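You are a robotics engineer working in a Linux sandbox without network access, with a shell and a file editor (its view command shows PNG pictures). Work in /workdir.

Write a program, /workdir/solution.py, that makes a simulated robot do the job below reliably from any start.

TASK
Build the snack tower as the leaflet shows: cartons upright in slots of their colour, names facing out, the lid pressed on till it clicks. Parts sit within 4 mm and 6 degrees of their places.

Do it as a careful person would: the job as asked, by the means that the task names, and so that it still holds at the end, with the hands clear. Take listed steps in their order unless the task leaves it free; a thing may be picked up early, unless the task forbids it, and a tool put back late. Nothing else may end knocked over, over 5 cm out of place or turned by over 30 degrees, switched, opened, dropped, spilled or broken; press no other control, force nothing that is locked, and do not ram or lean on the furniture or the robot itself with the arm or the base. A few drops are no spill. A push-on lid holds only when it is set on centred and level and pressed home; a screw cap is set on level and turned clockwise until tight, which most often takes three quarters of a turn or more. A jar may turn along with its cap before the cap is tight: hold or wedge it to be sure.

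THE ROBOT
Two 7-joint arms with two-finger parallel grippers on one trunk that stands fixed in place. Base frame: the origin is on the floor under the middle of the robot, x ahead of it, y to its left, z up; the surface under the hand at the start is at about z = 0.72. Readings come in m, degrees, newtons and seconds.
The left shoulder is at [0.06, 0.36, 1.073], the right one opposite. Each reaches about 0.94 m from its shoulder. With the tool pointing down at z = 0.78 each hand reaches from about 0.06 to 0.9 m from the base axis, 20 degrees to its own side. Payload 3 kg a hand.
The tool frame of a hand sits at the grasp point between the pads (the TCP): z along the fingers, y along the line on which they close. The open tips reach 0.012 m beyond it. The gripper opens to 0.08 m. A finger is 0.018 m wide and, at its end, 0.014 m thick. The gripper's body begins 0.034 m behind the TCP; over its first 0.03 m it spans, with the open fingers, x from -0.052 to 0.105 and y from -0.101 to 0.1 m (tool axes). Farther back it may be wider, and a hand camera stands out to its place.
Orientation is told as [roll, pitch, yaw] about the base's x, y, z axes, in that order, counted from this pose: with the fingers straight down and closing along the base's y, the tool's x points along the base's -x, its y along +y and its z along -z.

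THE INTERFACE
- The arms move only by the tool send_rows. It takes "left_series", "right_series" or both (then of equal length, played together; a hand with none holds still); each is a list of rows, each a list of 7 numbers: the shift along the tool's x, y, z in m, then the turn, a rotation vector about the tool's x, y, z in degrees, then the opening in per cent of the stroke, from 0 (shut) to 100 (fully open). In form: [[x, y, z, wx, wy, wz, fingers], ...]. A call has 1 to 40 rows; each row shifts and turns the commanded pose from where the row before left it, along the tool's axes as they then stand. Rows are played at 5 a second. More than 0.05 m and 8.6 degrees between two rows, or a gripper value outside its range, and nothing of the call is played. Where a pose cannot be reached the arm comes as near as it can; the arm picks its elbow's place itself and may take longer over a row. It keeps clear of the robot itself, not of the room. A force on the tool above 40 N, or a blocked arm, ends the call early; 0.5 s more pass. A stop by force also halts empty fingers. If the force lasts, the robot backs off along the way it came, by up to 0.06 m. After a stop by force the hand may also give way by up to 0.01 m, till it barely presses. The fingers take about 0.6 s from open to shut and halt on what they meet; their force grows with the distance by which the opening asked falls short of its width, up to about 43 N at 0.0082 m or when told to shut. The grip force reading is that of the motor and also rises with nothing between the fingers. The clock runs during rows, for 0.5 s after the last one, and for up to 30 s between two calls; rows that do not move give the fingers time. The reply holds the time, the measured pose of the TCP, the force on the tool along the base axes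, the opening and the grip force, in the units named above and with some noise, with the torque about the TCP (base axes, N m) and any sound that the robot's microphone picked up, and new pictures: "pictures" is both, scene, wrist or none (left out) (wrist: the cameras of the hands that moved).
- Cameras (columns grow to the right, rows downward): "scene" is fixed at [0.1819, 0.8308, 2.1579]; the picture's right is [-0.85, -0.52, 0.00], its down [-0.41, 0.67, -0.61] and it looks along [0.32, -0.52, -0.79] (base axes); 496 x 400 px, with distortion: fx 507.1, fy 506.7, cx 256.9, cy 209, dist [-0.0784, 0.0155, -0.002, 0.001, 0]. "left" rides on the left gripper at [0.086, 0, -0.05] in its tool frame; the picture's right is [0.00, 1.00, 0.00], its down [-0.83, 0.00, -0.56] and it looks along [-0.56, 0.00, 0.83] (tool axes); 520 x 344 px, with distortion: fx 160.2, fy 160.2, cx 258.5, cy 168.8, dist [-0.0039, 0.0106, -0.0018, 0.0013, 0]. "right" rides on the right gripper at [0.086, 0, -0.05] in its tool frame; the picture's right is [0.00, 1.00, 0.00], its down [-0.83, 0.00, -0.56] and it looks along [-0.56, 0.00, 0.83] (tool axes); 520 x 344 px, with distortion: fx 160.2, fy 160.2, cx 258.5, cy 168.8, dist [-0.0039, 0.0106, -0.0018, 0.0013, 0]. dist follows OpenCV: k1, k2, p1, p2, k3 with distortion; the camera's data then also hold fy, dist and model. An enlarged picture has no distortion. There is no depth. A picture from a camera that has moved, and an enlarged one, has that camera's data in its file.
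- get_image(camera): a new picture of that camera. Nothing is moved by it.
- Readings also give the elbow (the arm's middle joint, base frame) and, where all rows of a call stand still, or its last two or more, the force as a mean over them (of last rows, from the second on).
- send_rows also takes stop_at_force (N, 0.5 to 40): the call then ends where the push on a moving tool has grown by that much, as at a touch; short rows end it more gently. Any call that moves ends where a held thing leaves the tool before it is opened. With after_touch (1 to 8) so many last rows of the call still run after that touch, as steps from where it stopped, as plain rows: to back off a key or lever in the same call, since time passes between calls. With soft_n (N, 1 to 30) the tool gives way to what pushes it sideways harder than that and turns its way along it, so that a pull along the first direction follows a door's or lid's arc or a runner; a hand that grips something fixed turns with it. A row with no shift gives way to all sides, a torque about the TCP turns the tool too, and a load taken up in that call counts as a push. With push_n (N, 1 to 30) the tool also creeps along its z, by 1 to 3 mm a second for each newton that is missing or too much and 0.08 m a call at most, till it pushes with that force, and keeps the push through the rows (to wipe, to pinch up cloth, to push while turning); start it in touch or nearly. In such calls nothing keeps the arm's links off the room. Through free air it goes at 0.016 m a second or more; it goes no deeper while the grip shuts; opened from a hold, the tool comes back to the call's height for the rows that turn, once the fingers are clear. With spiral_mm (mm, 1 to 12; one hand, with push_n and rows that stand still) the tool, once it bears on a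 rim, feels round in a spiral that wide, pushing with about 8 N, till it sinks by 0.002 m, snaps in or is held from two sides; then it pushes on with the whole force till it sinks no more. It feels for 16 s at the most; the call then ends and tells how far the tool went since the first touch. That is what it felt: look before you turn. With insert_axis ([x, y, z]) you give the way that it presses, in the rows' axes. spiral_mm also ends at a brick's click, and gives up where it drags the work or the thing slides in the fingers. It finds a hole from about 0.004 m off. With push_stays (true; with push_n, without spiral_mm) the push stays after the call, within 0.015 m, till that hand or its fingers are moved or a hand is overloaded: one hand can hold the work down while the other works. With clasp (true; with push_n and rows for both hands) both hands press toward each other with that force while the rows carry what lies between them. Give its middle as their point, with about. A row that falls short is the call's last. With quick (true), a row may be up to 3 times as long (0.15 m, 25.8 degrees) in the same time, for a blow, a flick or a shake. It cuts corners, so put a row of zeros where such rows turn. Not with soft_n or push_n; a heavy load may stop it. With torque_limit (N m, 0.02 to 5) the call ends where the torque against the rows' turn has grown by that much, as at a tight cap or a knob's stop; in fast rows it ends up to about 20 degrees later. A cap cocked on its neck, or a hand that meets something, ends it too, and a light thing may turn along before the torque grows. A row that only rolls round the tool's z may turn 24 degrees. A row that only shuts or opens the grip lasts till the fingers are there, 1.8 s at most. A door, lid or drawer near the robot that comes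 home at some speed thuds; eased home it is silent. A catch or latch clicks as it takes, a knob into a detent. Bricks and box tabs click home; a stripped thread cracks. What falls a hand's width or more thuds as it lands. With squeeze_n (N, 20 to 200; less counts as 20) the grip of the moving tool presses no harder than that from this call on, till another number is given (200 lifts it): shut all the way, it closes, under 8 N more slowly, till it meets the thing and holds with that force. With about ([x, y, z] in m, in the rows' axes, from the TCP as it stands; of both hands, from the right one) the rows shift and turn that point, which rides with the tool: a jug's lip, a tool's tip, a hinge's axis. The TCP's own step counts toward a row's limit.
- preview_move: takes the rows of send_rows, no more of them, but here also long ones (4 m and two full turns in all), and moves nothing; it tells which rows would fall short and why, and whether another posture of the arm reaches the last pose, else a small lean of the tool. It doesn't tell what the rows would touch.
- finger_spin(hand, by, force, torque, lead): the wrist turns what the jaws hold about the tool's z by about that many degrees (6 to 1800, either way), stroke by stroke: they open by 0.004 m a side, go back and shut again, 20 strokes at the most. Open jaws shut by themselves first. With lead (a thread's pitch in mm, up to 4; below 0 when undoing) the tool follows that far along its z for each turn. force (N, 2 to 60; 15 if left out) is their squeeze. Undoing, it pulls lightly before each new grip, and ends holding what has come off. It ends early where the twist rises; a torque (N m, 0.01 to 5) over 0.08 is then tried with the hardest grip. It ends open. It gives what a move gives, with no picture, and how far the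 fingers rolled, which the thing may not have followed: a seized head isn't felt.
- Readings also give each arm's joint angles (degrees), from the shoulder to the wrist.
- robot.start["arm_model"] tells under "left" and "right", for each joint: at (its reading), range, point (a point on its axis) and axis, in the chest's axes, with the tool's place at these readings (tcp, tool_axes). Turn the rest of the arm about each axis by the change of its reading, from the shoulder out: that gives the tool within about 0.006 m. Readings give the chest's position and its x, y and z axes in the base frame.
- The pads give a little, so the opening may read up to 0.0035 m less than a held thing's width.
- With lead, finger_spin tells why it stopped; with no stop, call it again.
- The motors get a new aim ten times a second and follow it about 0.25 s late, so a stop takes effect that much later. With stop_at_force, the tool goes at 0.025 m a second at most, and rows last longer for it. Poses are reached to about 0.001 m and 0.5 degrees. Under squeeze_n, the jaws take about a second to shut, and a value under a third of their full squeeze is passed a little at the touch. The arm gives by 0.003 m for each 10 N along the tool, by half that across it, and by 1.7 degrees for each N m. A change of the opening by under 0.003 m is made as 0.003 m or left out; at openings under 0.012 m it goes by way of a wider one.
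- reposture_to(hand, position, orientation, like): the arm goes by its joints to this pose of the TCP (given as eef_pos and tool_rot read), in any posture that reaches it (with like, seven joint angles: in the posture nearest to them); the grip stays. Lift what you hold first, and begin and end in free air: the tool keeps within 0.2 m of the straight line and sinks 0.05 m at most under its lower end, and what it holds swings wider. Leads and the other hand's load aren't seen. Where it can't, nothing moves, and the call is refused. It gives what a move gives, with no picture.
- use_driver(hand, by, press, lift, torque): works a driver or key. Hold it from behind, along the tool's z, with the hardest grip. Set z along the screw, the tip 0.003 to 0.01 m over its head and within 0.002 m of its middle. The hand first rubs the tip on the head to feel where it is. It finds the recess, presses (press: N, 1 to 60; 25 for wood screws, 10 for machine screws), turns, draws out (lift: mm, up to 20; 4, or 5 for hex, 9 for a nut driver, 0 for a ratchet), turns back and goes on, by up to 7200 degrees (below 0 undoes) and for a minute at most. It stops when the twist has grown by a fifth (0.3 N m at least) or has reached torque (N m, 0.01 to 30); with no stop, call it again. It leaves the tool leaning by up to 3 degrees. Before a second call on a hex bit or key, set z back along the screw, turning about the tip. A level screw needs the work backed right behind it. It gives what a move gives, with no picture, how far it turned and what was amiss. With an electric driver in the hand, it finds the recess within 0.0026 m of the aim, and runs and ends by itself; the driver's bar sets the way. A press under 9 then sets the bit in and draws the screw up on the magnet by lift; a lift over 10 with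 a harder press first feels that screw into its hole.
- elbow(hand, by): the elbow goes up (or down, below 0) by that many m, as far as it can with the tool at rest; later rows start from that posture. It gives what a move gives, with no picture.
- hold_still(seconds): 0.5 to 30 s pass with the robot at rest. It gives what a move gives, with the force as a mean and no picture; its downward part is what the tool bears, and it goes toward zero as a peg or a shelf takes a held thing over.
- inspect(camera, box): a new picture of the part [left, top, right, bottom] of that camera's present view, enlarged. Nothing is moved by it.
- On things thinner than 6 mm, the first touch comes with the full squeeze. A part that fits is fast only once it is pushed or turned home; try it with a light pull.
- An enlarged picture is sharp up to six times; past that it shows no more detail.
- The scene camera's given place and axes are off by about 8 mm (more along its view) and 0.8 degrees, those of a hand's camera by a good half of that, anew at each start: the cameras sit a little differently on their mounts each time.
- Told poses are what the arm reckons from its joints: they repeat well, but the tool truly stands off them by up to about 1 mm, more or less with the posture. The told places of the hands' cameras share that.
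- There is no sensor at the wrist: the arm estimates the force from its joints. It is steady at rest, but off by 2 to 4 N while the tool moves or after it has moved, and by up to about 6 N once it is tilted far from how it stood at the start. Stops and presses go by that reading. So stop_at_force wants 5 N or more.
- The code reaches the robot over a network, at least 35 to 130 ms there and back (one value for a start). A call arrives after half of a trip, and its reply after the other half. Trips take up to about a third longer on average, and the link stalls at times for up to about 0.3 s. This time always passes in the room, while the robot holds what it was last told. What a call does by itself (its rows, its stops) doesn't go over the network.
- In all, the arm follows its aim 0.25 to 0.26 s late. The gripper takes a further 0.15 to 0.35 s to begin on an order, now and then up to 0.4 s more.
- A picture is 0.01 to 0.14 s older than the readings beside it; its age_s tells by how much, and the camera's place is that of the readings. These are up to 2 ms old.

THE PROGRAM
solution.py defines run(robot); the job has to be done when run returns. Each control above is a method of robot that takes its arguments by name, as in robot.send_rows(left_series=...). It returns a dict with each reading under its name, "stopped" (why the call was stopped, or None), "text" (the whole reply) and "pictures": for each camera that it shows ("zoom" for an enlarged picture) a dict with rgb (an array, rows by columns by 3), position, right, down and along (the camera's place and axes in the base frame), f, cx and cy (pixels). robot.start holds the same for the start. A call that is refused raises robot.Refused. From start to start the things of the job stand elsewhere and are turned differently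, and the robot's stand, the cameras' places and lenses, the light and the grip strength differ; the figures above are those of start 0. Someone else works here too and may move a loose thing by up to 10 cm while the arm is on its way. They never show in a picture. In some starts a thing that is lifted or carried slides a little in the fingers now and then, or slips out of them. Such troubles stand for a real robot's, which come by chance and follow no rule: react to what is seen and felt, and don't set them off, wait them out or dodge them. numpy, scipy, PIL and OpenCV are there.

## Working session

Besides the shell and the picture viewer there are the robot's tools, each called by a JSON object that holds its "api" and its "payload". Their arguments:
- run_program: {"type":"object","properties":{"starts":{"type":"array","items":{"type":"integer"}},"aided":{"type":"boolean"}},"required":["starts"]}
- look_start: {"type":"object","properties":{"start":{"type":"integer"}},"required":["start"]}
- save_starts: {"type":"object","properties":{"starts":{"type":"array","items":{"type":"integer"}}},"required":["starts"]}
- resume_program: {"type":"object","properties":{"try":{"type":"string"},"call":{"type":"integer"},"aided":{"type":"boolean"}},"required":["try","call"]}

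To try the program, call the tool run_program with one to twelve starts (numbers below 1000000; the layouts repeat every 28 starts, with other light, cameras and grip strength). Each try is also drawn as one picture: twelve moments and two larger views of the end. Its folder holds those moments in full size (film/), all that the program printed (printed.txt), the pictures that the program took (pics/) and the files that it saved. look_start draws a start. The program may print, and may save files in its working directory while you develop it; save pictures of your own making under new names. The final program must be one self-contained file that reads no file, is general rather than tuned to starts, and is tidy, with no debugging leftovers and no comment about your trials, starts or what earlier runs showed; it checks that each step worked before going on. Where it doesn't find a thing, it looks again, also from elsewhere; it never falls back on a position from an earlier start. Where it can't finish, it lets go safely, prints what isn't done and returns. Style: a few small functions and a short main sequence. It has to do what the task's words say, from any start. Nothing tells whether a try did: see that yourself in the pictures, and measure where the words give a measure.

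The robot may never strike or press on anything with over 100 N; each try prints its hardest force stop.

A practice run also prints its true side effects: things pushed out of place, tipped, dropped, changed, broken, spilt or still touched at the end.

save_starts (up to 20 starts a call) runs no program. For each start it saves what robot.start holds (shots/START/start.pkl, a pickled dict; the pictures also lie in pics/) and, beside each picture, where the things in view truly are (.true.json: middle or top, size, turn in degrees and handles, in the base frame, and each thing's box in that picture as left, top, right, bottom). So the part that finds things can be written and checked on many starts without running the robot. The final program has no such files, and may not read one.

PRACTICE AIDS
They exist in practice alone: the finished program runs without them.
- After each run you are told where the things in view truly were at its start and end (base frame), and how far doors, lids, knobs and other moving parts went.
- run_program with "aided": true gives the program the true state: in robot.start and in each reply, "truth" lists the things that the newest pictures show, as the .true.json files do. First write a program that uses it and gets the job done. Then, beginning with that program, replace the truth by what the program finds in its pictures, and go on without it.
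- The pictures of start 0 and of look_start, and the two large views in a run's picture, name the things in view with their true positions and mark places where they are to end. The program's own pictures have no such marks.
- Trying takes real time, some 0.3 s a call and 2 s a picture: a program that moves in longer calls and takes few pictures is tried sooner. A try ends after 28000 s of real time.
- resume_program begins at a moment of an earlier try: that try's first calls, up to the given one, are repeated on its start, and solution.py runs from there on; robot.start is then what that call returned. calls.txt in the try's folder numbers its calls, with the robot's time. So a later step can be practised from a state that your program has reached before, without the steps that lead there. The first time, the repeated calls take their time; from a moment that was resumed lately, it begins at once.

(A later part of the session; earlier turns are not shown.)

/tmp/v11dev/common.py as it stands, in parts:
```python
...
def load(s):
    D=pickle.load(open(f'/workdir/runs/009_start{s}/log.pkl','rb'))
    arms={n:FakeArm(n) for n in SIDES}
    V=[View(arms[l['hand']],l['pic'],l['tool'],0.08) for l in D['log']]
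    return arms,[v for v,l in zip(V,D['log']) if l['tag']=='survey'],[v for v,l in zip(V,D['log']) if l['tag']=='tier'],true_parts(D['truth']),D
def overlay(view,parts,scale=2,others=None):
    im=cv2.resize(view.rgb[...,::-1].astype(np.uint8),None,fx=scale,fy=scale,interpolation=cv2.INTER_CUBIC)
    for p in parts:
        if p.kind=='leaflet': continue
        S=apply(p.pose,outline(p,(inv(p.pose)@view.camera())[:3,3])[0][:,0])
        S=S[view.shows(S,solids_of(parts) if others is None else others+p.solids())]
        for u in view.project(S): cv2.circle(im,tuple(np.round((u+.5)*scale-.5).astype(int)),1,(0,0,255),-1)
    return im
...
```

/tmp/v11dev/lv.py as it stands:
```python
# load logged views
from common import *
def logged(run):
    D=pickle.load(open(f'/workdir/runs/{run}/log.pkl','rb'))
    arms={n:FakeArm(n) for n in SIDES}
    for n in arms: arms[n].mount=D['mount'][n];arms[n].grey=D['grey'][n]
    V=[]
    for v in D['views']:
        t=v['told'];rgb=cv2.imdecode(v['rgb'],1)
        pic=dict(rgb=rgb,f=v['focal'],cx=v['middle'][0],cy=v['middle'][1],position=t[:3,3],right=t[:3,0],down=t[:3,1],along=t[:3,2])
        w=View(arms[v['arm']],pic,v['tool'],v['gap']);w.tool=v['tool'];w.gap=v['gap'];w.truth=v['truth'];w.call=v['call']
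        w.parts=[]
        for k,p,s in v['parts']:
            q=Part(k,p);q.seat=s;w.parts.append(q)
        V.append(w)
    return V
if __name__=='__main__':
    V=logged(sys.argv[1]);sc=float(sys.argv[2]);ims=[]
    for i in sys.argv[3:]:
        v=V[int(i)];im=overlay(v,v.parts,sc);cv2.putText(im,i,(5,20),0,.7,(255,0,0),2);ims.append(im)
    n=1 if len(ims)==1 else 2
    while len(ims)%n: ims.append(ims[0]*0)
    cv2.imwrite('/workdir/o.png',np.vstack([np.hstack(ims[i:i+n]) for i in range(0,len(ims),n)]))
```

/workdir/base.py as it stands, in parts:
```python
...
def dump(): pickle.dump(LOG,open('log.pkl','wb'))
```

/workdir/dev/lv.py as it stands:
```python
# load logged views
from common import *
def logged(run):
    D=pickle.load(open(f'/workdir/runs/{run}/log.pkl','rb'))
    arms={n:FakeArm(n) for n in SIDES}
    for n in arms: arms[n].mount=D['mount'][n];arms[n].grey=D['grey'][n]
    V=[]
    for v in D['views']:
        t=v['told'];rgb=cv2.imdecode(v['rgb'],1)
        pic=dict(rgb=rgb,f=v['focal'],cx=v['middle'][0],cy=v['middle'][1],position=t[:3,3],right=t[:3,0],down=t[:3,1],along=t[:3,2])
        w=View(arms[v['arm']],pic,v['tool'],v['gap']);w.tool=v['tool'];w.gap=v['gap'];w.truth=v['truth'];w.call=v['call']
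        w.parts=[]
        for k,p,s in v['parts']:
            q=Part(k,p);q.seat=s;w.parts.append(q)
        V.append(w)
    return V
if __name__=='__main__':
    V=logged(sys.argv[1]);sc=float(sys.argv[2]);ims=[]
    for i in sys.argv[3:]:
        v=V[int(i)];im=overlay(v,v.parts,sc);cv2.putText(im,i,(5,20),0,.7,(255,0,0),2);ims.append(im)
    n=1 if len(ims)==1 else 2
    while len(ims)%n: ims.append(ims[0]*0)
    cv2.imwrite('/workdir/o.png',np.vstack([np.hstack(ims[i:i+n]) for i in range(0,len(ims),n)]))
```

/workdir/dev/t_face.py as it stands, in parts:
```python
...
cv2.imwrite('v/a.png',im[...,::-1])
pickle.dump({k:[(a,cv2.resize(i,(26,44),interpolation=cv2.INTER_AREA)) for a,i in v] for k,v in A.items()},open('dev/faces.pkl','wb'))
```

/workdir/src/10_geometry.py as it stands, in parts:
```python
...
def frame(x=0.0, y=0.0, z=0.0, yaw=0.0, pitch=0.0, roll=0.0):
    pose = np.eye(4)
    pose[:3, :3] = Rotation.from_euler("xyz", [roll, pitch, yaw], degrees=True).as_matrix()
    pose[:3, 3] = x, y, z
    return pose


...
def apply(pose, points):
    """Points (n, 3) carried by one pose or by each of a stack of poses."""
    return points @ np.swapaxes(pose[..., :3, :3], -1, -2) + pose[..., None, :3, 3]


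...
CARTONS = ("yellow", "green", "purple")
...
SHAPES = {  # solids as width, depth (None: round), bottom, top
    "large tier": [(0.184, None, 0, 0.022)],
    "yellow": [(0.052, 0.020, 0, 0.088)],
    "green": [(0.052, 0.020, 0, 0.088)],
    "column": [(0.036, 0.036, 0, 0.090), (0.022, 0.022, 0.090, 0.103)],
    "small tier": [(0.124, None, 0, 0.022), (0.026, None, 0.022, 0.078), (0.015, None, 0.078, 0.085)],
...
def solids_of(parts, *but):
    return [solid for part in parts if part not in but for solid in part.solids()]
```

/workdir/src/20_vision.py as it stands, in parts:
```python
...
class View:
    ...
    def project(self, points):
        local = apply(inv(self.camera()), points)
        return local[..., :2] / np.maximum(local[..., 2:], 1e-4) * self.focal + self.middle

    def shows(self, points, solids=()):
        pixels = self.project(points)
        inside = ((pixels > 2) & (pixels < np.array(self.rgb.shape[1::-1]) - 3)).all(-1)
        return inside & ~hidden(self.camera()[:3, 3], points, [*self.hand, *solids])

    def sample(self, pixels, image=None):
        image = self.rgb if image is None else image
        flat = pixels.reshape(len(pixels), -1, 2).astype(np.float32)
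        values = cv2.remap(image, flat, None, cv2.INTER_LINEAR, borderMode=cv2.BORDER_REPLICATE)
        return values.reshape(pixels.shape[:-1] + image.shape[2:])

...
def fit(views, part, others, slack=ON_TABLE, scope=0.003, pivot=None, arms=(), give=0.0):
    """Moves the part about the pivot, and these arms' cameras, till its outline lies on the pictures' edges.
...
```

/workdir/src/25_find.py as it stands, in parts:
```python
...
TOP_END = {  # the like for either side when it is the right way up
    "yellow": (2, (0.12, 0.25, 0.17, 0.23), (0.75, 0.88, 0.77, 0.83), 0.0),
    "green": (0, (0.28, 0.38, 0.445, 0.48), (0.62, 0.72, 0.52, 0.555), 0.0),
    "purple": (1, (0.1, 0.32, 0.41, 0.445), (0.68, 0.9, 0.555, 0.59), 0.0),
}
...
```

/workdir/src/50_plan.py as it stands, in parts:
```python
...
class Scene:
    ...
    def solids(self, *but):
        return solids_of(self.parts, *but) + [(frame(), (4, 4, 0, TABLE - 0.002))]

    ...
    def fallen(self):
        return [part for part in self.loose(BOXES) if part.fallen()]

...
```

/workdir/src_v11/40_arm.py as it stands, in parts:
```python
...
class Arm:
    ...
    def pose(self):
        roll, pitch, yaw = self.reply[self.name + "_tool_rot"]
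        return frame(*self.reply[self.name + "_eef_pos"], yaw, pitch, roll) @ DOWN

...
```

{"api": "run_program", "payload": {"starts": [2,7,5,16,20,24], "aided": true}}

```text
start 2: the program ran to its end; ended at 996 s after 363 calls; force stops 0; side effects: none; picture: runs/066_start2/film.png
truly, at the start (base frame, m): large round tier middle [0.746, 0.08, 0.731], turned -90.0 degrees; yellow wafer carton middle [0.691, 0.209, 0.764], turned -2.0 degrees; green cracker carton middle [0.53, 0.341, 0.764], turned 26.0 degrees; yellow wafer carton middle [0.607, 0.223, 0.764], turned -1.0 degrees; green cracker carton middle [0.572, 0.167, 0.764], turned 21.0 degrees; yellow wafer carton middle [0.784, 0.317, 0.764], turned 124.0 degrees; green cracker carton middle [0.627, 0.307, 0.764], turned -132.0 degrees; gold square column middle [0.828, 0.235, 0.771], turned -19.0 degrees; small round tier middle [0.77, -0.149, 0.762], turned -10.0 degrees; purple sweet carton middle [0.553, 0.022, 0.755], turned 14.0 degrees; purple sweet carton middle [0.789, -0.051, 0.755], turned 172.0 degrees; purple sweet carton middle [0.509, 0.1, 0.755], turned -175.0 degrees; purple sweet carton middle [0.611, -0.276, 0.755], turned -110.0 degrees; pink thank-you topper middle [0.626, -0.195, 0.78], turned -90.0 degrees; round lid with gold knob middle [0.597, -0.077, 0.738], turned -90.0 degrees; banknote on a skewer middle [0.602, -0.35, 0.849], turned -90.0 degrees
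truly, at the end (base frame, m): large round tier middle [0.746, 0.08, 0.731], turned -90.0 degrees; yellow wafer carton middle [0.617, 0.0, 0.764], turned 30.0 degrees; green cracker carton middle [0.53, 0.341, 0.764], turned 26.0 degrees; yellow wafer carton middle [0.607, 0.223, 0.764], turned -1.0 degrees; green cracker carton middle [0.585, 0.088, 0.764], turned 120.0 degrees; yellow wafer carton middle [0.784, 0.317, 0.764], turned 124.0 degrees; green cracker carton middle [0.627, 0.307, 0.764], turned -132.0 degrees; gold square column middle [0.828, 0.235, 0.771], turned -19.0 degrees; small round tier middle [0.77, -0.149, 0.762], turned -10.0 degrees; purple sweet carton middle [0.553, 0.022, 0.755], turned 14.0 degrees; purple sweet carton middle [0.525, 0.059, 0.755], turned 90.0 degrees; purple sweet carton middle [0.509, 0.1, 0.755], turned -175.0 degrees; purple sweet carton middle [0.611, -0.276, 0.755], turned -110.0 degrees; pink thank-you topper middle [0.626, -0.195, 0.78], turned -90.0 degrees; round lid with gold knob middle [0.705, 0.27, 0.738], turned 28.0 degrees; banknote on a skewer middle [0.542, -0.395, 0.849], turned -90.0 degrees
yellow lies [([0.681, -0.007, 0.741], 90)] [array([27., 63.,  0.])]
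  again: the yellow lies otherwise now
  again: the purple is not where it was
  stood up, moves 7
green lies [([0.754, -0.035, 0.741], 90)] [array([-28.,  62.,  -0.])]
  again: the green is not where it was
  again: the green lies otherwise now
  again: the green lies otherwise now
  stood up, moves 4
real 1168s cpu 357s views 112

start 7: the program ran to its end; ended at 641 s after 234 calls; force stops 0; side effects: none; picture: runs/066_start7/film.png
truly, at the start (base frame, m): large round tier middle [0.696, -0.07, 0.731], turned -90.0 degrees; yellow wafer carton middle [0.654, 0.176, 0.764], turned 108.0 degrees; green cracker carton middle [0.606, 0.17, 0.764], turned -89.0 degrees; yellow wafer carton middle [0.517, 0.083, 0.764], turned -135.0 degrees; green cracker carton middle [0.605, 0.061, 0.764], turned 164.0 degrees; yellow wafer carton middle [0.759, 0.167, 0.764], turned -33.0 degrees; green cracker carton middle [0.743, 0.067, 0.764], turned 30.0 degrees; gold square column middle [0.514, -0.001, 0.771], turned -21.0 degrees; small round tier middle [0.76, -0.4, 0.762], turned 95.0 degrees; purple sweet carton middle [0.466, -0.104, 0.755], turned -10.0 degrees; purple sweet carton middle [0.549, -0.095, 0.755], turned -7.0 degrees; purple sweet carton middle [0.475, -0.162, 0.755], turned 105.0 degrees; purple sweet carton middle [0.479, -0.359, 0.755], turned -90.0 degrees; pink thank-you topper middle [0.576, -0.345, 0.78], turned -90.0 degrees; round lid with gold knob middle [0.574, -0.226, 0.738], turned -91.0 degrees; banknote on a skewer middle [0.552, -0.5, 0.849], turned -90.0 degrees
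truly, at the end (base frame, m): large round tier middle [0.696, -0.07, 0.731], turned -90.0 degrees; yellow wafer carton middle [0.654, 0.176, 0.764], turned 108.0 degrees; green cracker carton middle [0.704, -0.27, 0.764], turned -180.0 degrees; yellow wafer carton middle [0.517, 0.083, 0.764], turned -135.0 degrees; green cracker carton middle [0.605, 0.061, 0.764], turned 164.0 degrees; yellow wafer carton middle [0.759, 0.167, 0.764], turned -33.0 degrees; green cracker carton middle [0.743, 0.067, 0.764], turned 30.0 degrees; gold square column middle [0.514, -0.001, 0.771], turned -21.0 degrees; small round tier middle [0.76, -0.4, 0.762], turned 95.0 degrees; purple sweet carton middle [0.466, -0.104, 0.755], turned -10.0 degrees; purple sweet carton middle [0.549, -0.095, 0.755], turned -7.0 degrees; purple sweet carton middle [0.475, -0.162, 0.755], turned 105.0 degrees; purple sweet carton middle [0.479, -0.359, 0.755], turned -90.0 degrees; pink thank-you topper middle [0.576, -0.345, 0.78], turned -90.0 degrees; round lid with gold knob middle [0.573, -0.228, 0.738], turned -93.0 degrees; banknote on a skewer middle [0.492, -0.545, 0.849], turned -90.0 degrees
green lies [([0.63, -0.157, 0.741], 90)] [array([29., 61.,  0.])]
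  again: the green lies otherwise now
  again: the hand met something on its way to the green
  again: the hand met something on its way to the green
  again: the purple is not where it was
  stood up, moves 5
staging: the green is not where it was
yellow lies [] []
  stood up, moves 0
real 795s cpu 195s views 74

start 5: the program ran to its end; ended at 407 s after 153 calls; force stops 0; side effects: none; picture: runs/066_start5/film.png
truly, at the start (base frame, m): large round tier middle [0.696, -0.02, 0.731], turned -90.0 degrees; yellow wafer carton middle [0.531, 0.182, 0.764], turned -41.0 degrees; green cracker carton middle [0.47, 0.0, 0.764], turned 50.0 degrees; yellow wafer carton middle [0.778, 0.108, 0.764], turned -11.0 degrees; green cracker carton middle [0.737, 0.217, 0.764], turned -141.0 degrees; yellow wafer carton middle [0.494, 0.071, 0.764], turned 127.0 degrees; green cracker carton middle [0.555, -0.014, 0.764], turned -36.0 degrees; gold square column middle [0.667, 0.22, 0.771], turned 81.0 degrees; small round tier middle [0.699, -0.27, 0.762], turned -101.0 degrees; purple sweet carton middle [0.606, 0.11, 0.755], turned -43.0 degrees; purple sweet carton middle [0.746, -0.162, 0.755], turned 155.0 degrees; purple sweet carton middle [0.517, -0.263, 0.755], turned 8.0 degrees; purple sweet carton middle [0.519, -0.38, 0.755], turned 22.0 degrees; pink thank-you topper middle [0.576, -0.296, 0.78], turned -90.0 degrees; round lid with gold knob middle [0.519, -0.135, 0.738], turned 2.0 degrees; banknote on a skewer middle [0.552, -0.45, 0.849], turned -90.0 degrees
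truly, at the end (base frame, m): large round tier middle [0.696, -0.02, 0.731], turned -90.0 degrees; yellow wafer carton middle [0.531, 0.182, 0.764], turned -41.0 degrees; green cracker carton middle [0.47, 0.0, 0.764], turned 50.0 degrees; yellow wafer carton middle [0.621, -0.114, 0.73], turned -129.0 degrees; green cracker carton middle [0.737, 0.217, 0.764], turned -141.0 degrees; yellow wafer carton middle [0.494, 0.071, 0.764], turned 127.0 degrees; green cracker carton middle [0.578, -0.234, 0.764], turned -28.0 degrees; gold square column middle [0.667, 0.22, 0.771], turned 81.0 degrees; small round tier middle [0.699, -0.27, 0.762], turned -101.0 degrees; purple sweet carton middle [0.606, 0.11, 0.755], turned -43.0 degrees; purple sweet carton middle [0.745, -0.161, 0.755], turned 154.0 degrees; purple sweet carton middle [0.517, -0.263, 0.755], turned 8.0 degrees; purple sweet carton middle [0.519, -0.38, 0.755], turned 22.0 degrees; pink thank-you topper middle [0.576, -0.296, 0.78], turned -90.0 degrees; round lid with gold knob middle [0.519, -0.135, 0.738], turned 2.0 degrees; banknote on a skewer middle [0.492, -0.495, 0.849], turned -90.0 degrees
yellow lies [([0.63, -0.107, 0.741], 90)] []
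  stood up, moves 0
green lies [] [array([-0., 90., -0.])]
  again: the hand met something on its way to the green
  stood up, moves 2
real 442s cpu 85s views 48

start 16: the program ran to its end; ended at 730 s after 271 calls; force stops 0; side effects: none; picture: runs/066_start16/film.png
truly, at the start (base frame, m): large round tier middle [0.696, 0.03, 0.731], turned -90.0 degrees; yellow wafer carton middle [0.546, 0.006, 0.764], turned 138.0 degrees; green cracker carton middle [0.761, 0.229, 0.764], turned -161.0 degrees; yellow wafer carton middle [0.546, 0.104, 0.764], turned -113.0 degrees; green cracker carton middle [0.511, 0.255, 0.764], turned -91.0 degrees; yellow wafer carton middle [0.678, 0.298, 0.764], turned 40.0 degrees; green cracker carton middle [0.47, 0.173, 0.764], turned 123.0 degrees; gold square column middle [0.564, 0.182, 0.771], turned 173.0 degrees; small round tier middle [0.734, -0.257, 0.762], turned 89.0 degrees; purple sweet carton middle [0.532, -0.225, 0.755], turned -148.0 degrees; purple sweet carton middle [0.693, 0.199, 0.755], turned 10.0 degrees; purple sweet carton middle [0.537, -0.304, 0.755], turned 64.0 degrees; purple sweet carton middle [0.47, -0.016, 0.755], turned 35.0 degrees; pink thank-you topper middle [0.576, -0.245, 0.78], turned -90.0 degrees; round lid with gold knob middle [0.584, -0.122, 0.738], turned -91.0 degrees; banknote on a skewer middle [0.552, -0.4, 0.849], turned -90.0 degrees
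truly, at the end (base frame, m): large round tier middle [0.696, 0.03, 0.731], turned -90.0 degrees; yellow wafer carton middle [0.547, 0.006, 0.763], turned 138.0 degrees; green cracker carton middle [0.761, 0.229, 0.764], turned -161.0 degrees; yellow wafer carton middle [0.691, -0.15, 0.764], turned 0.0 degrees; green cracker carton middle [0.511, 0.255, 0.764], turned -91.0 degrees; yellow wafer carton middle [0.678, 0.298, 0.764], turned 40.0 degrees; green cracker carton middle [0.47, 0.173, 0.764], turned 123.0 degrees; gold square column middle [0.564, 0.182, 0.771], turned 173.0 degrees; small round tier middle [0.734, -0.257, 0.762], turned 89.0 degrees; purple sweet carton middle [0.532, -0.225, 0.755], turned -148.0 degrees; purple sweet carton middle [0.525, -0.046, 0.755], turned -30.0 degrees; purple sweet carton middle [0.537, -0.304, 0.755], turned 64.0 degrees; purple sweet carton middle [0.47, -0.016, 0.755], turned 35.0 degrees; pink thank-you topper middle [0.576, -0.245, 0.78], turned -90.0 degrees; round lid with gold knob middle [0.584, -0.122, 0.738], turned -91.0 degrees; banknote on a skewer middle [0.492, -0.445, 0.849], turned -90.0 degrees
purple lies [([0.669, 0.132, 0.739], 90)] [array([-44.,  46.,  -0.])]
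  again: the purple lies otherwise now
  again: the hand met something on its way to the purple
  again: the hand met something on its way to the purple
  stood up, moves 6
yellow lies [([0.764, -0.068, 0.741], 90)] [array([28., 62.,  0.])]
  again: the yellow lies otherwise now
  stood up, moves 2
real 797s cpu 188s views 84

start 20: the program ran to its end; ended at 3025 s after 1221 calls; force stops 0; side effects: none; picture: runs/066_start20/film.png
truly, at the start (base frame, m): large round tier middle [0.696, -0.07, 0.731], turned -90.0 degrees; yellow wafer carton middle [0.545, 0.079, 0.764], turned 174.0 degrees; green cracker carton middle [0.452, 0.077, 0.764], turned 85.0 degrees; yellow wafer carton middle [0.717, 0.107, 0.764], turned -20.0 degrees; green cracker carton middle [0.513, -0.025, 0.764], turned -74.0 degrees; yellow wafer carton middle [0.593, 0.159, 0.764], turned 160.0 degrees; green cracker carton middle [0.438, 0.17, 0.764], turned -80.0 degrees; gold square column middle [0.505, 0.193, 0.771], turned -139.0 degrees; small round tier middle [0.698, -0.368, 0.762], turned -81.0 degrees; purple sweet carton middle [0.526, -0.315, 0.755], turned -165.0 degrees; purple sweet carton middle [0.463, -0.372, 0.755], turned -73.0 degrees; purple sweet carton middle [0.543, -0.085, 0.755], turned 30.0 degrees; purple sweet carton middle [0.531, -0.379, 0.755], turned -108.0 degrees; pink thank-you topper middle [0.576, -0.345, 0.78], turned -90.0 degrees; round lid with gold knob middle [0.547, -0.233, 0.738], turned -90.0 degrees; banknote on a skewer middle [0.552, -0.5, 0.849], turned -90.0 degrees
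truly, at the end (base frame, m): large round tier middle [0.696, -0.07, 0.731], turned -90.0 degrees; yellow wafer carton middle [0.545, 0.079, 0.764], turned 174.0 degrees; green cracker carton middle [0.452, 0.083, 0.764], turned 85.0 degrees; yellow wafer carton middle [0.717, 0.107, 0.764], turned -20.0 degrees; green cracker carton middle [0.556, -0.133, 0.764], turned -121.0 degrees; yellow wafer carton middle [0.593, 0.159, 0.764], turned 160.0 degrees; green cracker carton middle [0.438, 0.17, 0.764], turned -80.0 degrees; gold square column middle [0.505, 0.193, 0.771], turned -139.0 degrees; small round tier middle [0.698, -0.368, 0.762], turned -81.0 degrees; purple sweet carton middle [0.526, -0.315, 0.755], turned -165.0 degrees; purple sweet carton middle [0.463, -0.372, 0.755], turned -73.0 degrees; purple sweet carton middle [0.45, -0.105, 0.728], turned -150.0 degrees; purple sweet carton middle [0.531, -0.379, 0.755], turned -108.0 degrees; pink thank-you topper middle [0.576, -0.345, 0.78], turned -90.0 degrees; round lid with gold knob middle [0.547, -0.233, 0.738], turned -90.0 degrees; banknote on a skewer middle [0.492, -0.545, 0.849], turned -90.0 degrees
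green lies [([0.646, -0.168, 0.741], 90)] [array([31., 59., -1.])]
  again: the green lies otherwise now
  again: the purple is not where it was
  stood up, moves 3
purple lies [([0.649, -0.165, 0.738], 90)] [array([37., 53.,  0.])]
  again: the purple is not where it was
  again: the purple lies otherwise now
  again: the purple is not where it was
  stuck: no way to move the next part
real 2576s cpu 690s views 419

start 24: the program ran to its end; ended at 2726 s after 1113 calls; force stops 0; side effects: none; picture: runs/066_start24/film.png
truly, at the start (base frame, m): large round tier middle [0.731, 0.057, 0.731], turned -88.0 degrees; yellow wafer carton middle [0.847, 0.196, 0.764], turned 140.0 degrees; green cracker carton middle [0.567, 0.008, 0.764], turned 79.0 degrees; yellow wafer carton middle [0.604, 0.25, 0.764], turned 21.0 degrees; green cracker carton middle [0.538, 0.203, 0.764], turned 95.0 degrees; yellow wafer carton middle [0.68, 0.287, 0.764], turned -56.0 degrees; green cracker carton middle [0.762, 0.253, 0.764], turned 110.0 degrees; gold square column middle [0.788, 0.325, 0.771], turned -156.0 degrees; small round tier middle [0.725, -0.261, 0.762], turned -8.0 degrees; purple sweet carton middle [0.791, -0.079, 0.755], turned -169.0 degrees; purple sweet carton middle [0.557, -0.191, 0.755], turned 28.0 degrees; purple sweet carton middle [0.546, 0.077, 0.755], turned 104.0 degrees; purple sweet carton middle [0.526, -0.337, 0.755], turned -26.0 degrees; pink thank-you topper middle [0.626, -0.245, 0.78], turned -90.0 degrees; round lid with gold knob middle [0.552, -0.102, 0.738], turned -93.0 degrees; banknote on a skewer middle [0.602, -0.4, 0.849], turned -90.0 degrees
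truly, at the end (base frame, m): large round tier middle [0.731, 0.057, 0.731], turned -88.0 degrees; yellow wafer carton middle [0.847, 0.196, 0.764], turned 140.0 degrees; green cracker carton middle [0.644, -0.075, 0.764], turned 30.0 degrees; yellow wafer carton middle [0.705, -0.135, 0.764], turned 120.0 degrees; green cracker carton middle [0.538, 0.203, 0.764], turned 95.0 degrees; yellow wafer carton middle [0.526, -0.001, 0.764], turned -180.0 degrees; green cracker carton middle [0.762, 0.253, 0.764], turned 110.0 degrees; gold square column middle [0.788, 0.325, 0.771], turned -156.0 degrees; small round tier middle [0.725, -0.261, 0.762], turned -8.0 degrees; purple sweet carton middle [0.615, 0.165, 0.728], turned 150.0 degrees; purple sweet carton middle [0.557, -0.191, 0.755], turned 28.0 degrees; purple sweet carton middle [0.546, 0.077, 0.755], turned 104.0 degrees; purple sweet carton middle [0.526, -0.337, 0.755], turned -26.0 degrees; pink thank-you topper middle [0.626, -0.245, 0.78], turned -90.0 degrees; round lid with gold knob middle [0.552, -0.102, 0.738], turned -93.0 degrees; banknote on a skewer middle [0.542, -0.445, 0.849], turned -90.0 degrees
green lies [([0.669, -0.033, 0.741], 90)] [array([-30.,  60.,   0.])]
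  again: the green lies otherwise now
  stood up, moves 3
purple lies [([0.717, 0.164, 0.738], 90)] [array([38., 52., -1.])]
  again: stopped in row 4 (left hand): the held thing left the tool; the commanded pose is now the measured one
  stuck: no way to move the next part
real 2400s cpu 650s views 374
```

```bash
cd /workdir && for s in 20 24; do echo == $s; grep -E " (take|drag) |RAISED|FALLEN|contrasts" runs/066_start$s/log.txt | grep -A14 -m1 "FALLEN purple" | cut -c1-170; grep -E " (take|drag) |RAISED|FALLEN|contrasts" runs/066_start$s/log.txt | tail -12 | cut -c1-170; done
```

```text
== 20
 468.3 FALLEN purple (0.6220 -0.1435 0.7374 y89.3 t89.8)ERR [ 0.7  0.2 -0.5] yaw 37 tilt 90/90
 512.7     contrasts purple [ 0. -0.]
 518.6     contrasts purple [0.   0.03]
 525.1     contrasts purple [0.   0.01]
 531.4     contrasts purple [0.   0.05]
 531.4 drag purple cost 11.6 side -1 tilt 86 w0 (0.6218 -0.1442 0.7374 y90.3 t89.8) -> None (0.6784 -0.2008 0.7374 y90.3 t89.8) call 197
 547.7 RAISED Surprise the purple is not where it was
 607.4     contrasts purple [ 0. -0.]
 613.2     contrasts purple [0.   0.02]
 620.0     contrasts purple [ 0. -0.]
 625.7     contrasts purple [0.   0.04]
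 625.7 drag purple cost 11.6 side -1 tilt 86 w0 (0.6217 -0.1439 0.7374 y90.3 t89.8) -> None (0.6783 -0.2005 0.7374 y90.3 t89.8) call 235
 658.8 RAISED Surprise the purple lies otherwise now
 717.0     contrasts purple [0.   0.05]
 725.7     contrasts purple [0.   0.06]
2912.0     contrasts purple [0.   0.01]
2912.0 take purple cost 7.8 side -1 tilt 45 w38 (0.4681 -0.1364 0.7280 y-150.2 t90.0) -> None (0.4675 -0.1353 0.7280 y-150.0 t90.0) call 1177
2938.9     contrasts purple [0.   0.04]
2945.6     contrasts purple [ 0.   -0.02]
2952.9     contrasts purple [0.   0.05]
2959.6     contrasts purple [0.   0.02]
2959.6 take purple cost 7.8 side -1 tilt 45 w38 (0.4681 -0.1369 0.7280 y-150.0 t90.0) -> None (0.4675 -0.1353 0.7280 y-150.0 t90.0) call 1197
2987.6     contrasts purple [0.   0.03]
2995.4     contrasts purple [0.   0.03]
3002.3     contrasts purple [0.   0.05]
3008.7     contrasts purple [0.   0.01]
3008.7 RAISED Stuck no way to move the next part
== 24
 446.2 FALLEN purple (0.7511 0.1720 0.7383 y-38.7 t89.3)ERR [ 0.1 -0.1 -0.2] yaw 38 tilt 90/91
 481.7     contrasts purple [0.   0.38]
 481.7 drag purple cost 15.7 side 1 tilt 86 w0 (0.7520 0.1716 0.7383 y-38.6 t89.3) -> None (0.7174 0.1916 0.7383 y-38.6 t89.3) call 164
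 502.9 take yellow cost 5.3 side 1 tilt 10 w52 (0.6790 0.2870 0.7200 y-55.3 t0.0) -> None (0.5250 0.0000 0.7200 y180.0 t0.0) call 171
 533.3 take yellow cost 5.5 side 1 tilt 10 w20 (0.6033 0.2497 0.7200 y21.2 t0.0) -> None (0.7050 -0.1350 0.7200 y120.0 t0.0) call 183
 559.9 take purple cost 8.5 side 1 tilt 105 w38 (0.7182 0.1911 0.7280 y-85.9 t90.0) -> None (0.6000 0.2200 0.7280 y180.0 t90.0) call 195
 588.4     contrasts purple [0.   0.21]
 595.8     contrasts purple [ 0.  -0.1]
 602.2     contrasts purple [0.   0.16]
 609.3     contrasts purple [ 0.   -0.15]
 609.3 take purple cost 7.8 side 1 tilt 55 w38 (0.6002 0.2208 0.7280 y179.7 t90.0) -> None (0.5975 0.1347 0.7280 y150.0 t90.0) call 215
 636.4     contrasts purple [ 0.   -0.15]
 642.8     contrasts purple [ 0.  -0.1]
 650.7     contrasts purple [ 0.   -0.16]
 657.5     contrasts purple [ 0.   -0.03]
2619.2     contrasts purple [ 0.   -0.06]
2619.2 take purple cost 7.6 side 1 tilt 45 w38 (0.5967 0.1322 0.7280 y150.2 t90.0) -> None (0.5975 0.1347 0.7280 y150.0 t90.0) call 1071
2645.6     contrasts purple [ 0.   -0.16]
2652.5     contrasts purple [ 0.   -0.06]
2659.1     contrasts purple [ 0.   -0.18]
2666.1     contrasts purple [ 0.   -0.06]
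2666.1 take purple cost 7.6 side 1 tilt 45 w38 (0.5974 0.1340 0.7280 y150.0 t90.0) -> None (0.5975 0.1347 0.7280 y150.0 t90.0) call 1091
2693.2     contrasts purple [ 0.   -0.16]
2700.3     contrasts purple [ 0.   -0.09]
2707.8     contrasts purple [ 0.   -0.18]
2714.7     contrasts purple [ 0.   -0.06]
2714.7 RAISED Stuck no way to move the next part
```

```bash
cd /workdir && for s in 7 16; do echo == $s; grep -E " (take|drag) |RAISED|FALLEN|!call|fit come_over|fit confirm (green|purple)" runs/066_start$s/log.txt | grep -B4 "met something" | sed 's/the force on the tool changed.*heard: None//' | cut -c1-190; done; echo == 5; grep -v "  view" runs/066_start5/log.txt | sed -n '/take yellow/,$p' | head -14 | cut -c1-170; grep -c FAIL dev/st12a.txt; wc -l dev/st12a.txt
```

```text
== 7
 324.4     fit confirm green 0.60 [0.5 0.0 0.4 | 0.0 -0.6 -0.0] ERR [ 0.6 -1.4  0. ] yaw 179 tilt 90/90
 324.4 take green cost 2.3 side -1 tilt 35 w52 (0.6162 -0.1618 0.7300 y49.4 t90.0) -> None (0.7050 -0.2700 0.7200 y180.0 t0.0) call 107
 334.1     fit confirm green 0.74 [1.8 0.0 -2.0 | -0.0 -0.8 -0.0] ERR [-0.2  0.8  0. ] yaw 179 tilt 90/90
 339.7     !call 113 right stopped: stopped in row 10 (right hand):  F [1.2, 0.6, -0.1] [0.6723, -0.2101, 0.7372] gap 0.0645
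 341.1 RAISED Surprise the hand met something on its way to the green
 386.2 take green cost 2.3 side -1 tilt 35 w52 (0.6154 -0.1620 0.7300 y50.0 t90.0) -> None (0.7050 -0.2700 0.7200 y180.0 t0.0) call 138
 408.1     fit confirm green 0.74 [2.7 0.0 -1.3 | 0.0 -2.0 -0.0] ERR [-0.2  0.4  0. ] yaw 178 tilt 90/90
 414.1     !call 143 right stopped: stopped in row 10 (right hand):  F [2.7, 0.9, -0.1] [0.6741, -0.2112, 0.7369] gap 0.0621
 415.6 RAISED Surprise the hand met something on its way to the green
== 16
 351.8     fit confirm purple 0.66 [0.2 0.0 1.8 | 0.0 -0.2 -0.0] ERR [-1.3  0.6  0. ] yaw 179 tilt 90/90
 351.8 take purple cost 5.3 side 1 tilt 45 w38 (0.7817 -0.1208 0.7280 y-90.6 t90.0) -> None (0.6450 -0.1950 0.7200 y0.0 t0.0) call 128
 370.3     fit confirm purple 0.94 [-1.0 0.0 -0.8 | 0.0 0.2 0.0] ERR [-0.5  1.4  0. ] yaw 180 tilt 90/90
 374.2     !call 133 left stopped: stopped in row 11 (left hand): the arm was blocked (forearm on something outside); the commanded pose is now the measured one heard: None F [-1.5, 3.3, -1.
 375.6 RAISED Surprise the hand met something on its way to the purple
 418.9 take purple cost 5.3 side 1 tilt 45 w38 (0.7828 -0.1210 0.7280 y-90.4 t90.0) -> None (0.6450 -0.1950 0.7200 y0.0 t0.0) call 154
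 439.6     fit confirm purple 0.94 [-1.0 0.0 0.2 | 0.0 0.1 0.0] ERR [-0.3  1.3  0. ] yaw 180 tilt 90/90
 443.0     !call 159 left stopped: stopped in row 8 (left hand): the arm was blocked; the commanded pose is now the measured one heard: None F [-1.8, 2.4, -2.0] [0.7244, -0.1199, 0.7525] gap
 444.4 RAISED Surprise the hand met something on its way to the purple
== 5
  83.7 take yellow cost 3.0 side -1 tilt 45 w52 (0.7781 0.1082 0.7200 y-10.5 t0.0) -> None (0.6050 -0.0709 0.7640 y-137.0 t90.0) call 34
  97.4     elbow left [-0.0089, 0.4019, 1.3901] [5.6, -26.2, -25.0, 137.2, -11.4, 67.0, -12.8]
 106.0     fit confirm yellow 0.80 [-0.2 1.6 0.0 | 0.0 0.0 0.2] ERR [0.3 1.9 0. ] yaw 1 tilt 0/0
 106.0     colour yellow 0.53 1
 106.0     colour yellow 0.59 1
 106.0     colour yellow 0.43 1
 120.7 empty_hands call 45
 120.7 survey call 45
 157.0     fit confirm yellow 0.56 [-1.8 -0.0 -3.0 | -0.0 0.3 0.0] ERR [ 4.7  7.3 22.7] yaw -8 tilt 90/90
 157.0 stand_up call 64
 157.0 take green cost 8.2 side -1 tilt 45 w52 (0.5554 -0.0137 0.7200 y-36.6 t0.0) -> None (0.6150 -0.0880 0.7640 y54.2 t90.0) call 64
 185.9     fit confirm green 0.83 [0.2 -0.3 0.0 | 0.0 0.0 -1.2] ERR [ 0.3 -0.1  0. ] yaw -2 tilt 0/0
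 199.6     elbow right [0.3789, -0.317, 1.1279] [5.2, 65.8, 9.7, 62.5, 22.7, 85.3, -141.2]
 203.5 empty_hands call 75
1
56 dev/st12a.txt
```

```bash
cd /workdir/dev && grep FAIL st12a.txt | cut -c1-200; cat > i66.py <<'E'
from lv import *
ims=[]
for run,calls in(('066_start20',(1160,1177)),('066_start24',(1054,1071))):
    V=[v for v in logged(run) if calls[0]<v.call<=calls[1] and v.focal>300][-4:]
    for v in V:
        ims.append(cv2.resize(overlay(v,[p for p in v.parts if p.fallen()],1),(400,264)))
cv2.imwrite('/workdir/o.png',np.vstack([np.hstack(ims[:4]),np.hstack(ims[4:])]))
V=logged('066_start5');v=[v for v in V if v.call>64][0];print([(p.kind,p.pose[:3,3].round(3)) for p in v.parts if p.kind=='yellow'])
E
python3 i66.py; grep -B8 "call 133 left" ../runs/066_start16/log.txt | cut -c1-200;  grep -B8 "call 159 left" ../runs/066_start16/log.txt | cut -c1-200
```

```text
18 18 DRAG[-30.  20.]-40 SHOVE-p p-ASIDE:r0/2.3 SHOVE-l FAIL NOWAY purple (7s)
[('yellow', array([0.494, 0.072, 0.72 ])), ('yellow', array([0.531, 0.183, 0.72 ])), ('yellow', array([ 0.999, -0.544,  0.72 ]))]
 345.6     fit confirm purple 0.99 [0.6 0.0 1.5 | 0.0 -0.4 -0.0] ERR [0.5 0.6 0. ] yaw 180 tilt 90/90
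 345.6 study call 126
 351.8   view 39 call 128 right (0.7799 -0.1349 0.8605 y150.9 t0.2) gap 0.049 elb 45 aimerr [-0.1 -0.1 -0.4 | -0.1 0.1 -0.1]
 351.8     fit confirm purple 0.66 [0.2 0.0 1.8 | 0.0 -0.2 -0.0] ERR [-1.3  0.6  0. ] yaw 179 tilt 90/90
 351.8     contrasts purple [0.  0.8]
 351.8 take purple cost 5.3 side 1 tilt 45 w38 (0.7817 -0.1208 0.7280 y-90.6 t90.0) -> None (0.6450 -0.1950 0.7200 y0.0 t0.0) call 128
 370.3   view 40 call 131 left (0.7229 -0.1208 0.7815 y179.3 t44.9) gap 0.0493 elb 10 aimerr [-0.4 0.4 -0.4 | 0.0 -0.1 0.1]
 370.3     fit confirm purple 0.94 [-1.0 0.0 -0.8 | 0.0 0.2 0.0] ERR [-0.5  1.4  0. ] yaw 180 tilt 90/90
 374.2     !call 133 left stopped: stopped in row 11 (left hand): the arm was blocked (forearm on something outside); the commanded pose is now the measured one heard: None F [-1.5, 3.3, -1.5] [0.7281
 408.5   view 46 call 148 right (0.5993 -0.0599 1.0396 y0.1 t0.2) gap 0.0801 elb 42 aimerr [0.5 0.1 0.3 | 0.1 -0.1 -0.1]
 415.3     elbow right [0.3079, -0.266, 1.264] [19.5, 39.6, 4.0, 65.0, -2.5, 75.7, -126.6]
 416.3   view 47 call 152 right (0.7503 -0.0800 1.0403 y150.2 t0.1) gap 0.0801 elb 7 aimerr [0.2 -0.1 -0.2 | 0.1 0.1 -0.2]
 418.9   view 48 call 154 right (0.8015 -0.3001 1.0399 y-179.8 t0.4) gap 0.0801 elb 7 aimerr [1.1 0.1 0.1 | 0.2 0.1 -0.2]
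 418.9 stand_up call 154
 418.9 take purple cost 5.3 side 1 tilt 45 w38 (0.7828 -0.1210 0.7280 y-90.4 t90.0) -> None (0.6450 -0.1950 0.7200 y0.0 t0.0) call 154
 439.6   view 49 call 157 left (0.7243 -0.1209 0.7809 y179.7 t44.8) gap 0.0486 elb 35 aimerr [-0.6 0.3 0.0 | -0.0 -0.1 -0.1]
 439.6     fit confirm purple 0.94 [-1.0 0.0 0.2 | 0.0 0.1 0.0] ERR [-0.3  1.3  0. ] yaw 180 tilt 90/90
 443.0     !call 159 left stopped: stopped in row 8 (left hand): the arm was blocked; the commanded pose is now the measured one heard: None F [-1.8, 2.4, -2.0] [0.7244, -0.1199, 0.7525] gap 0.0486
```

View /workdir/o.png

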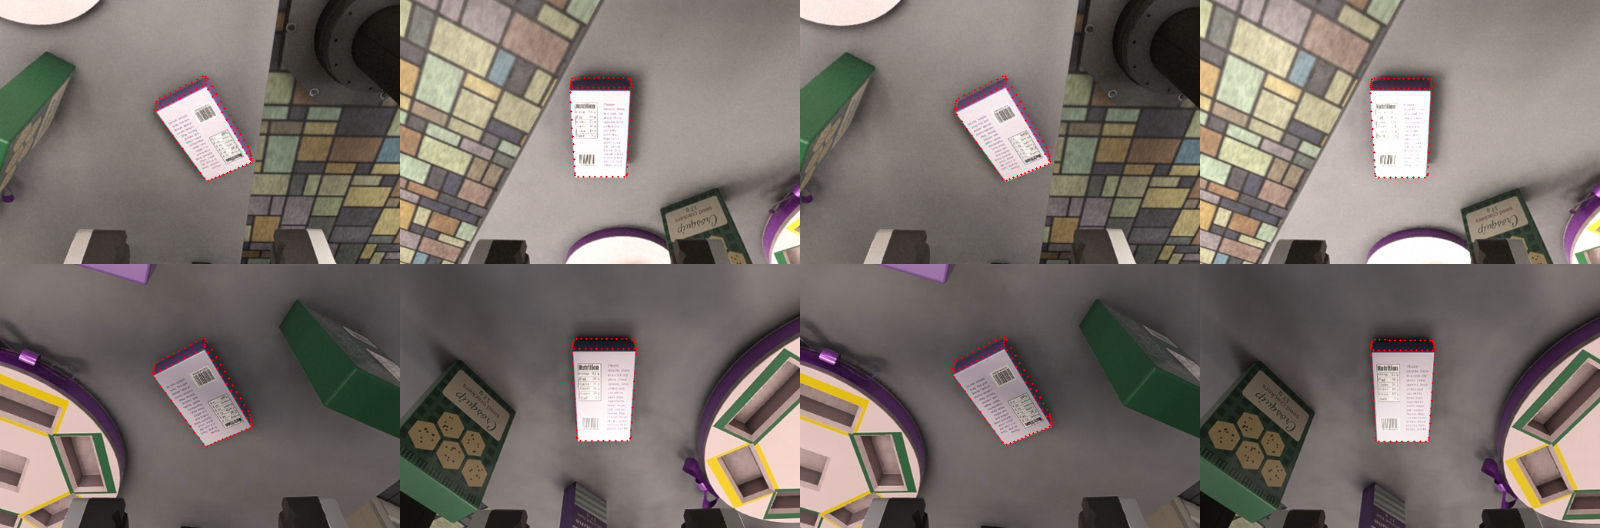

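```bash
cd /workdir/dev && cat > j66.py <<'E'
# rectified faces of fallen cartons in all enlarged views
from lv import *
import os
out=[]
for f in sorted(glob.glob('/workdir/runs/*/log.txt')):
    run=f.split('/')[-2]
    if int(run[:3])<26 or 'FALLEN' not in open(f).read() or not os.path.exists(f[:-3]+'pkl'): continue
    n={}
    for v in logged(run):
        if v.focal<300: continue
        for p in v.parts:
            if p.kind in CARTONS and p.fallen() and n.get(p.kind,0)<14:
                w,d,_,h=SHAPES[p.kind][0];q=copy(p)
                if not v.shows(apply(q.pose,np.array([[0,0,h/2]])))[0] or not fit([v],q,solids_of(v.parts,p))>.55: continue
                for back in(0,1):
                    P=q.pose@frame(yaw=180*back);G=np.array([[((u-.5)*w,-d/2,(1-t)*h) for u in np.linspace(0,1,60)] for t in np.linspace(0,1,100)])
                    if v.shows(apply(P,G),solids_of(v.parts,p)+q.solids()).mean()>.9:
                        c=v.project(apply(P,np.array([[0,-d/2,h],[w,-d/2,h],[0,-d/2,0]])));area=abs(np.linalg.det(np.diff(c,axis=0)))
                        if area>600: out.append((run,p.kind,area,v.sample(v.project(apply(P,G)))));n[p.kind]=n.get(p.kind,0)+1
pickle.dump(out,open('faces.pkl','wb'));print(len(out))
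out.sort(key=lambda o:o[1]);ims=[]
def spot(im,c,s): return np.log(np.mean([im[int(round(v*99)),int(round(u*59)),c] for u in np.linspace(*s[:2],6) for v in np.linspace(*s[2:],4)])+18)
for run,k,a,im in out:
    c,s1,s2,o=TOP_END[k];e=spot(im,c,s1)-spot(im,c,s2);t=cv2.copyMakeBorder(im[...,::-1].astype(np.uint8),14,2,2,2,0);cv2.putText(t,'%+.2f'%e,(4,11),0,.42,(255,255,255));ims.append(t)
while len(ims)%24: ims.append(ims[0]*0)
cv2.imwrite('/workdir/o.png',np.vstack([np.hstack(ims[i:i+24]) for i in range(0,len(ims),24)]))
E
OMP_NUM_THREADS=1 python3 j66.py
```

```text
88
```

View /workdir/o.png

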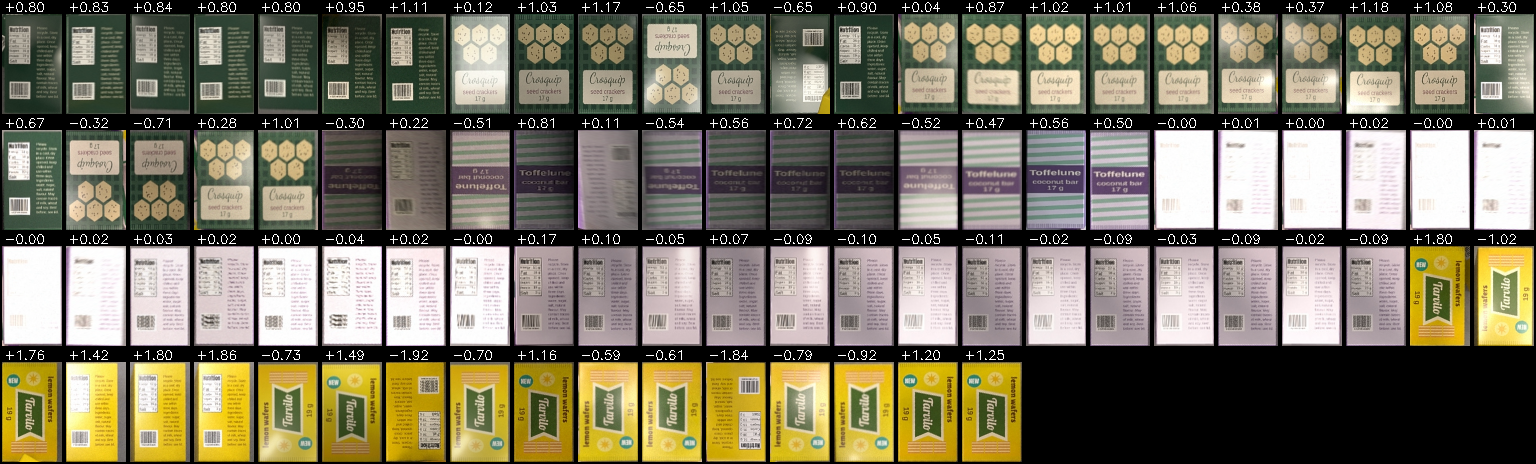

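```bash
cd /workdir/dev && cat > k66.py <<'E'
import pickle,numpy as np
out=pickle.load(open('faces.pkl','rb'))
def spot(im,c,s): return np.log(np.mean([im[int(round(v*99)),int(round(u*59)),c] for u in np.linspace(*s[:2],6) for v in np.linspace(*s[2:],4)])+18)
A,B=(0.17,0.40,0.57,0.65),(0.17,0.40,0.72,0.81)
for run,k,a,im in out:
    if k=='purple':
        f=im[::-1,::-1];print(run,'area %.0f'%a,'top %+.2f'%(spot(im,1,(0.1,0.32,0.41,0.445))-spot(im,1,(0.68,0.9,0.555,0.59))),'bar %+.3f %+.3f'%(spot(im,1,A)-spot(im,1,B),spot(f,1,A)-spot(f,1,B)))
E
python3 k66.py; grep -E " (take|drag) |contrasts" ../runs/065_start193/log.txt | tail -9 | cut -c1-150
```

```text
026_start56 area 4973 top -0.30 bar -0.274 -0.355
026_start56 area 4246 top +0.22 bar +0.222 -0.011
032_start59 area 9283 top -0.51 bar -0.326 -0.329
032_start67 area 5088 top +0.81 bar -0.368 -0.351
037_start48 area 3495 top +0.11 bar +0.037 +0.187
037_start48 area 6647 top -0.54 bar -0.293 -0.348
037_start48 area 5583 top +0.56 bar -0.349 -0.325
037_start48 area 5492 top +0.72 bar -0.339 -0.327
037_start48 area 5505 top +0.62 bar -0.319 -0.316
065_start193 area 11333 top -0.52 bar -0.282 -0.185
065_start193 area 7472 top +0.47 bar -0.461 -0.356
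066_start16 area 11438 top +0.56 bar -0.504 -0.563
066_start16 area 7173 top +0.50 bar -0.596 -0.390
066_start20 area 10219 top -0.00 bar +0.042 -0.000
066_start20 area 3264 top +0.01 bar +0.168 -0.001
066_start20 area 10211 top +0.00 bar +0.052 +0.000
066_start20 area 3283 top +0.02 bar +0.205 +0.004
066_start20 area 10240 top -0.00 bar +0.036 -0.001
066_start20 area 3245 top +0.01 bar +0.132 -0.006
066_start20 area 10267 top -0.00 bar +0.031 +0.002
066_start20 area 3255 top +0.02 bar +0.181 +0.002
066_start20 area 7621 top +0.03 bar +0.340 +0.005
066_start20 area 9242 top +0.02 bar +0.221 -0.017
066_start20 area 7613 top +0.00 bar +0.347 +0.017
066_start20 area 9196 top -0.04 bar +0.212 -0.016
066_start20 area 7003 top +0.02 bar +0.353 +0.051
066_start20 area 9442 top -0.00 bar +0.265 +0.000
066_start24 area 10841 top +0.17 bar +0.105 -0.039
066_start24 area 7373 top +0.10 bar +0.276 +0.062
066_start24 area 10071 top -0.05 bar +0.148 -0.001
066_start24 area 7387 top +0.07 bar +0.260 +0.083
066_start24 area 10005 top -0.09 bar +0.117 -0.009
066_start24 area 7332 top -0.10 bar +0.283 +0.010
066_start24 area 10076 top -0.05 bar +0.058 +0.069
066_start24 area 7384 top -0.11 bar +0.262 +0.012
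066_start24 area 10059 top -0.02 bar +0.084 +0.074
066_start24 area 7395 top -0.09 bar +0.252 -0.002
066_start24 area 10034 top -0.03 bar +0.063 +0.075
066_start24 area 7412 top -0.09 bar +0.247 -0.008
066_start24 area 9962 top -0.02 bar +0.071 +0.071
066_start24 area 7378 top -0.09 bar +0.264 -0.000
  82.7 take yellow cost 3.3 side 1 tilt 55 w52 (0.7263 0.2721 0.7200 y-12.3 t0.0) -> None (0.7527 -0.0575 0.7640 y-77.9 t90.0) call 37
 162.0 take purple cost 3.3 side -1 tilt 55 w38 (0.4662 -0.2736 0.7200 y-148.9 t0.0) -> None (0.5982 -0.0186 0.7620 y-133.7 t90.0) call 66
 283.6     contrasts purple [ 0.  -0.8]
 283.6 drag purple cost 11.6 side -1 tilt 94 w0 (0.5918 -0.0242 0.7364 y89.2 t89.9) -> None (0.6484 -0.0807 0.7364 y89.2 t89.9) call 104
 392.5     contrasts purple [0.  0.8]
 392.5 take purple cost 2.4 side -1 tilt 45 w38 (0.6443 -0.0886 0.7280 y53.1 t90.0) -> None (0.6600 -0.1500 0.7200 y-120.0 t0.0) call 136
```

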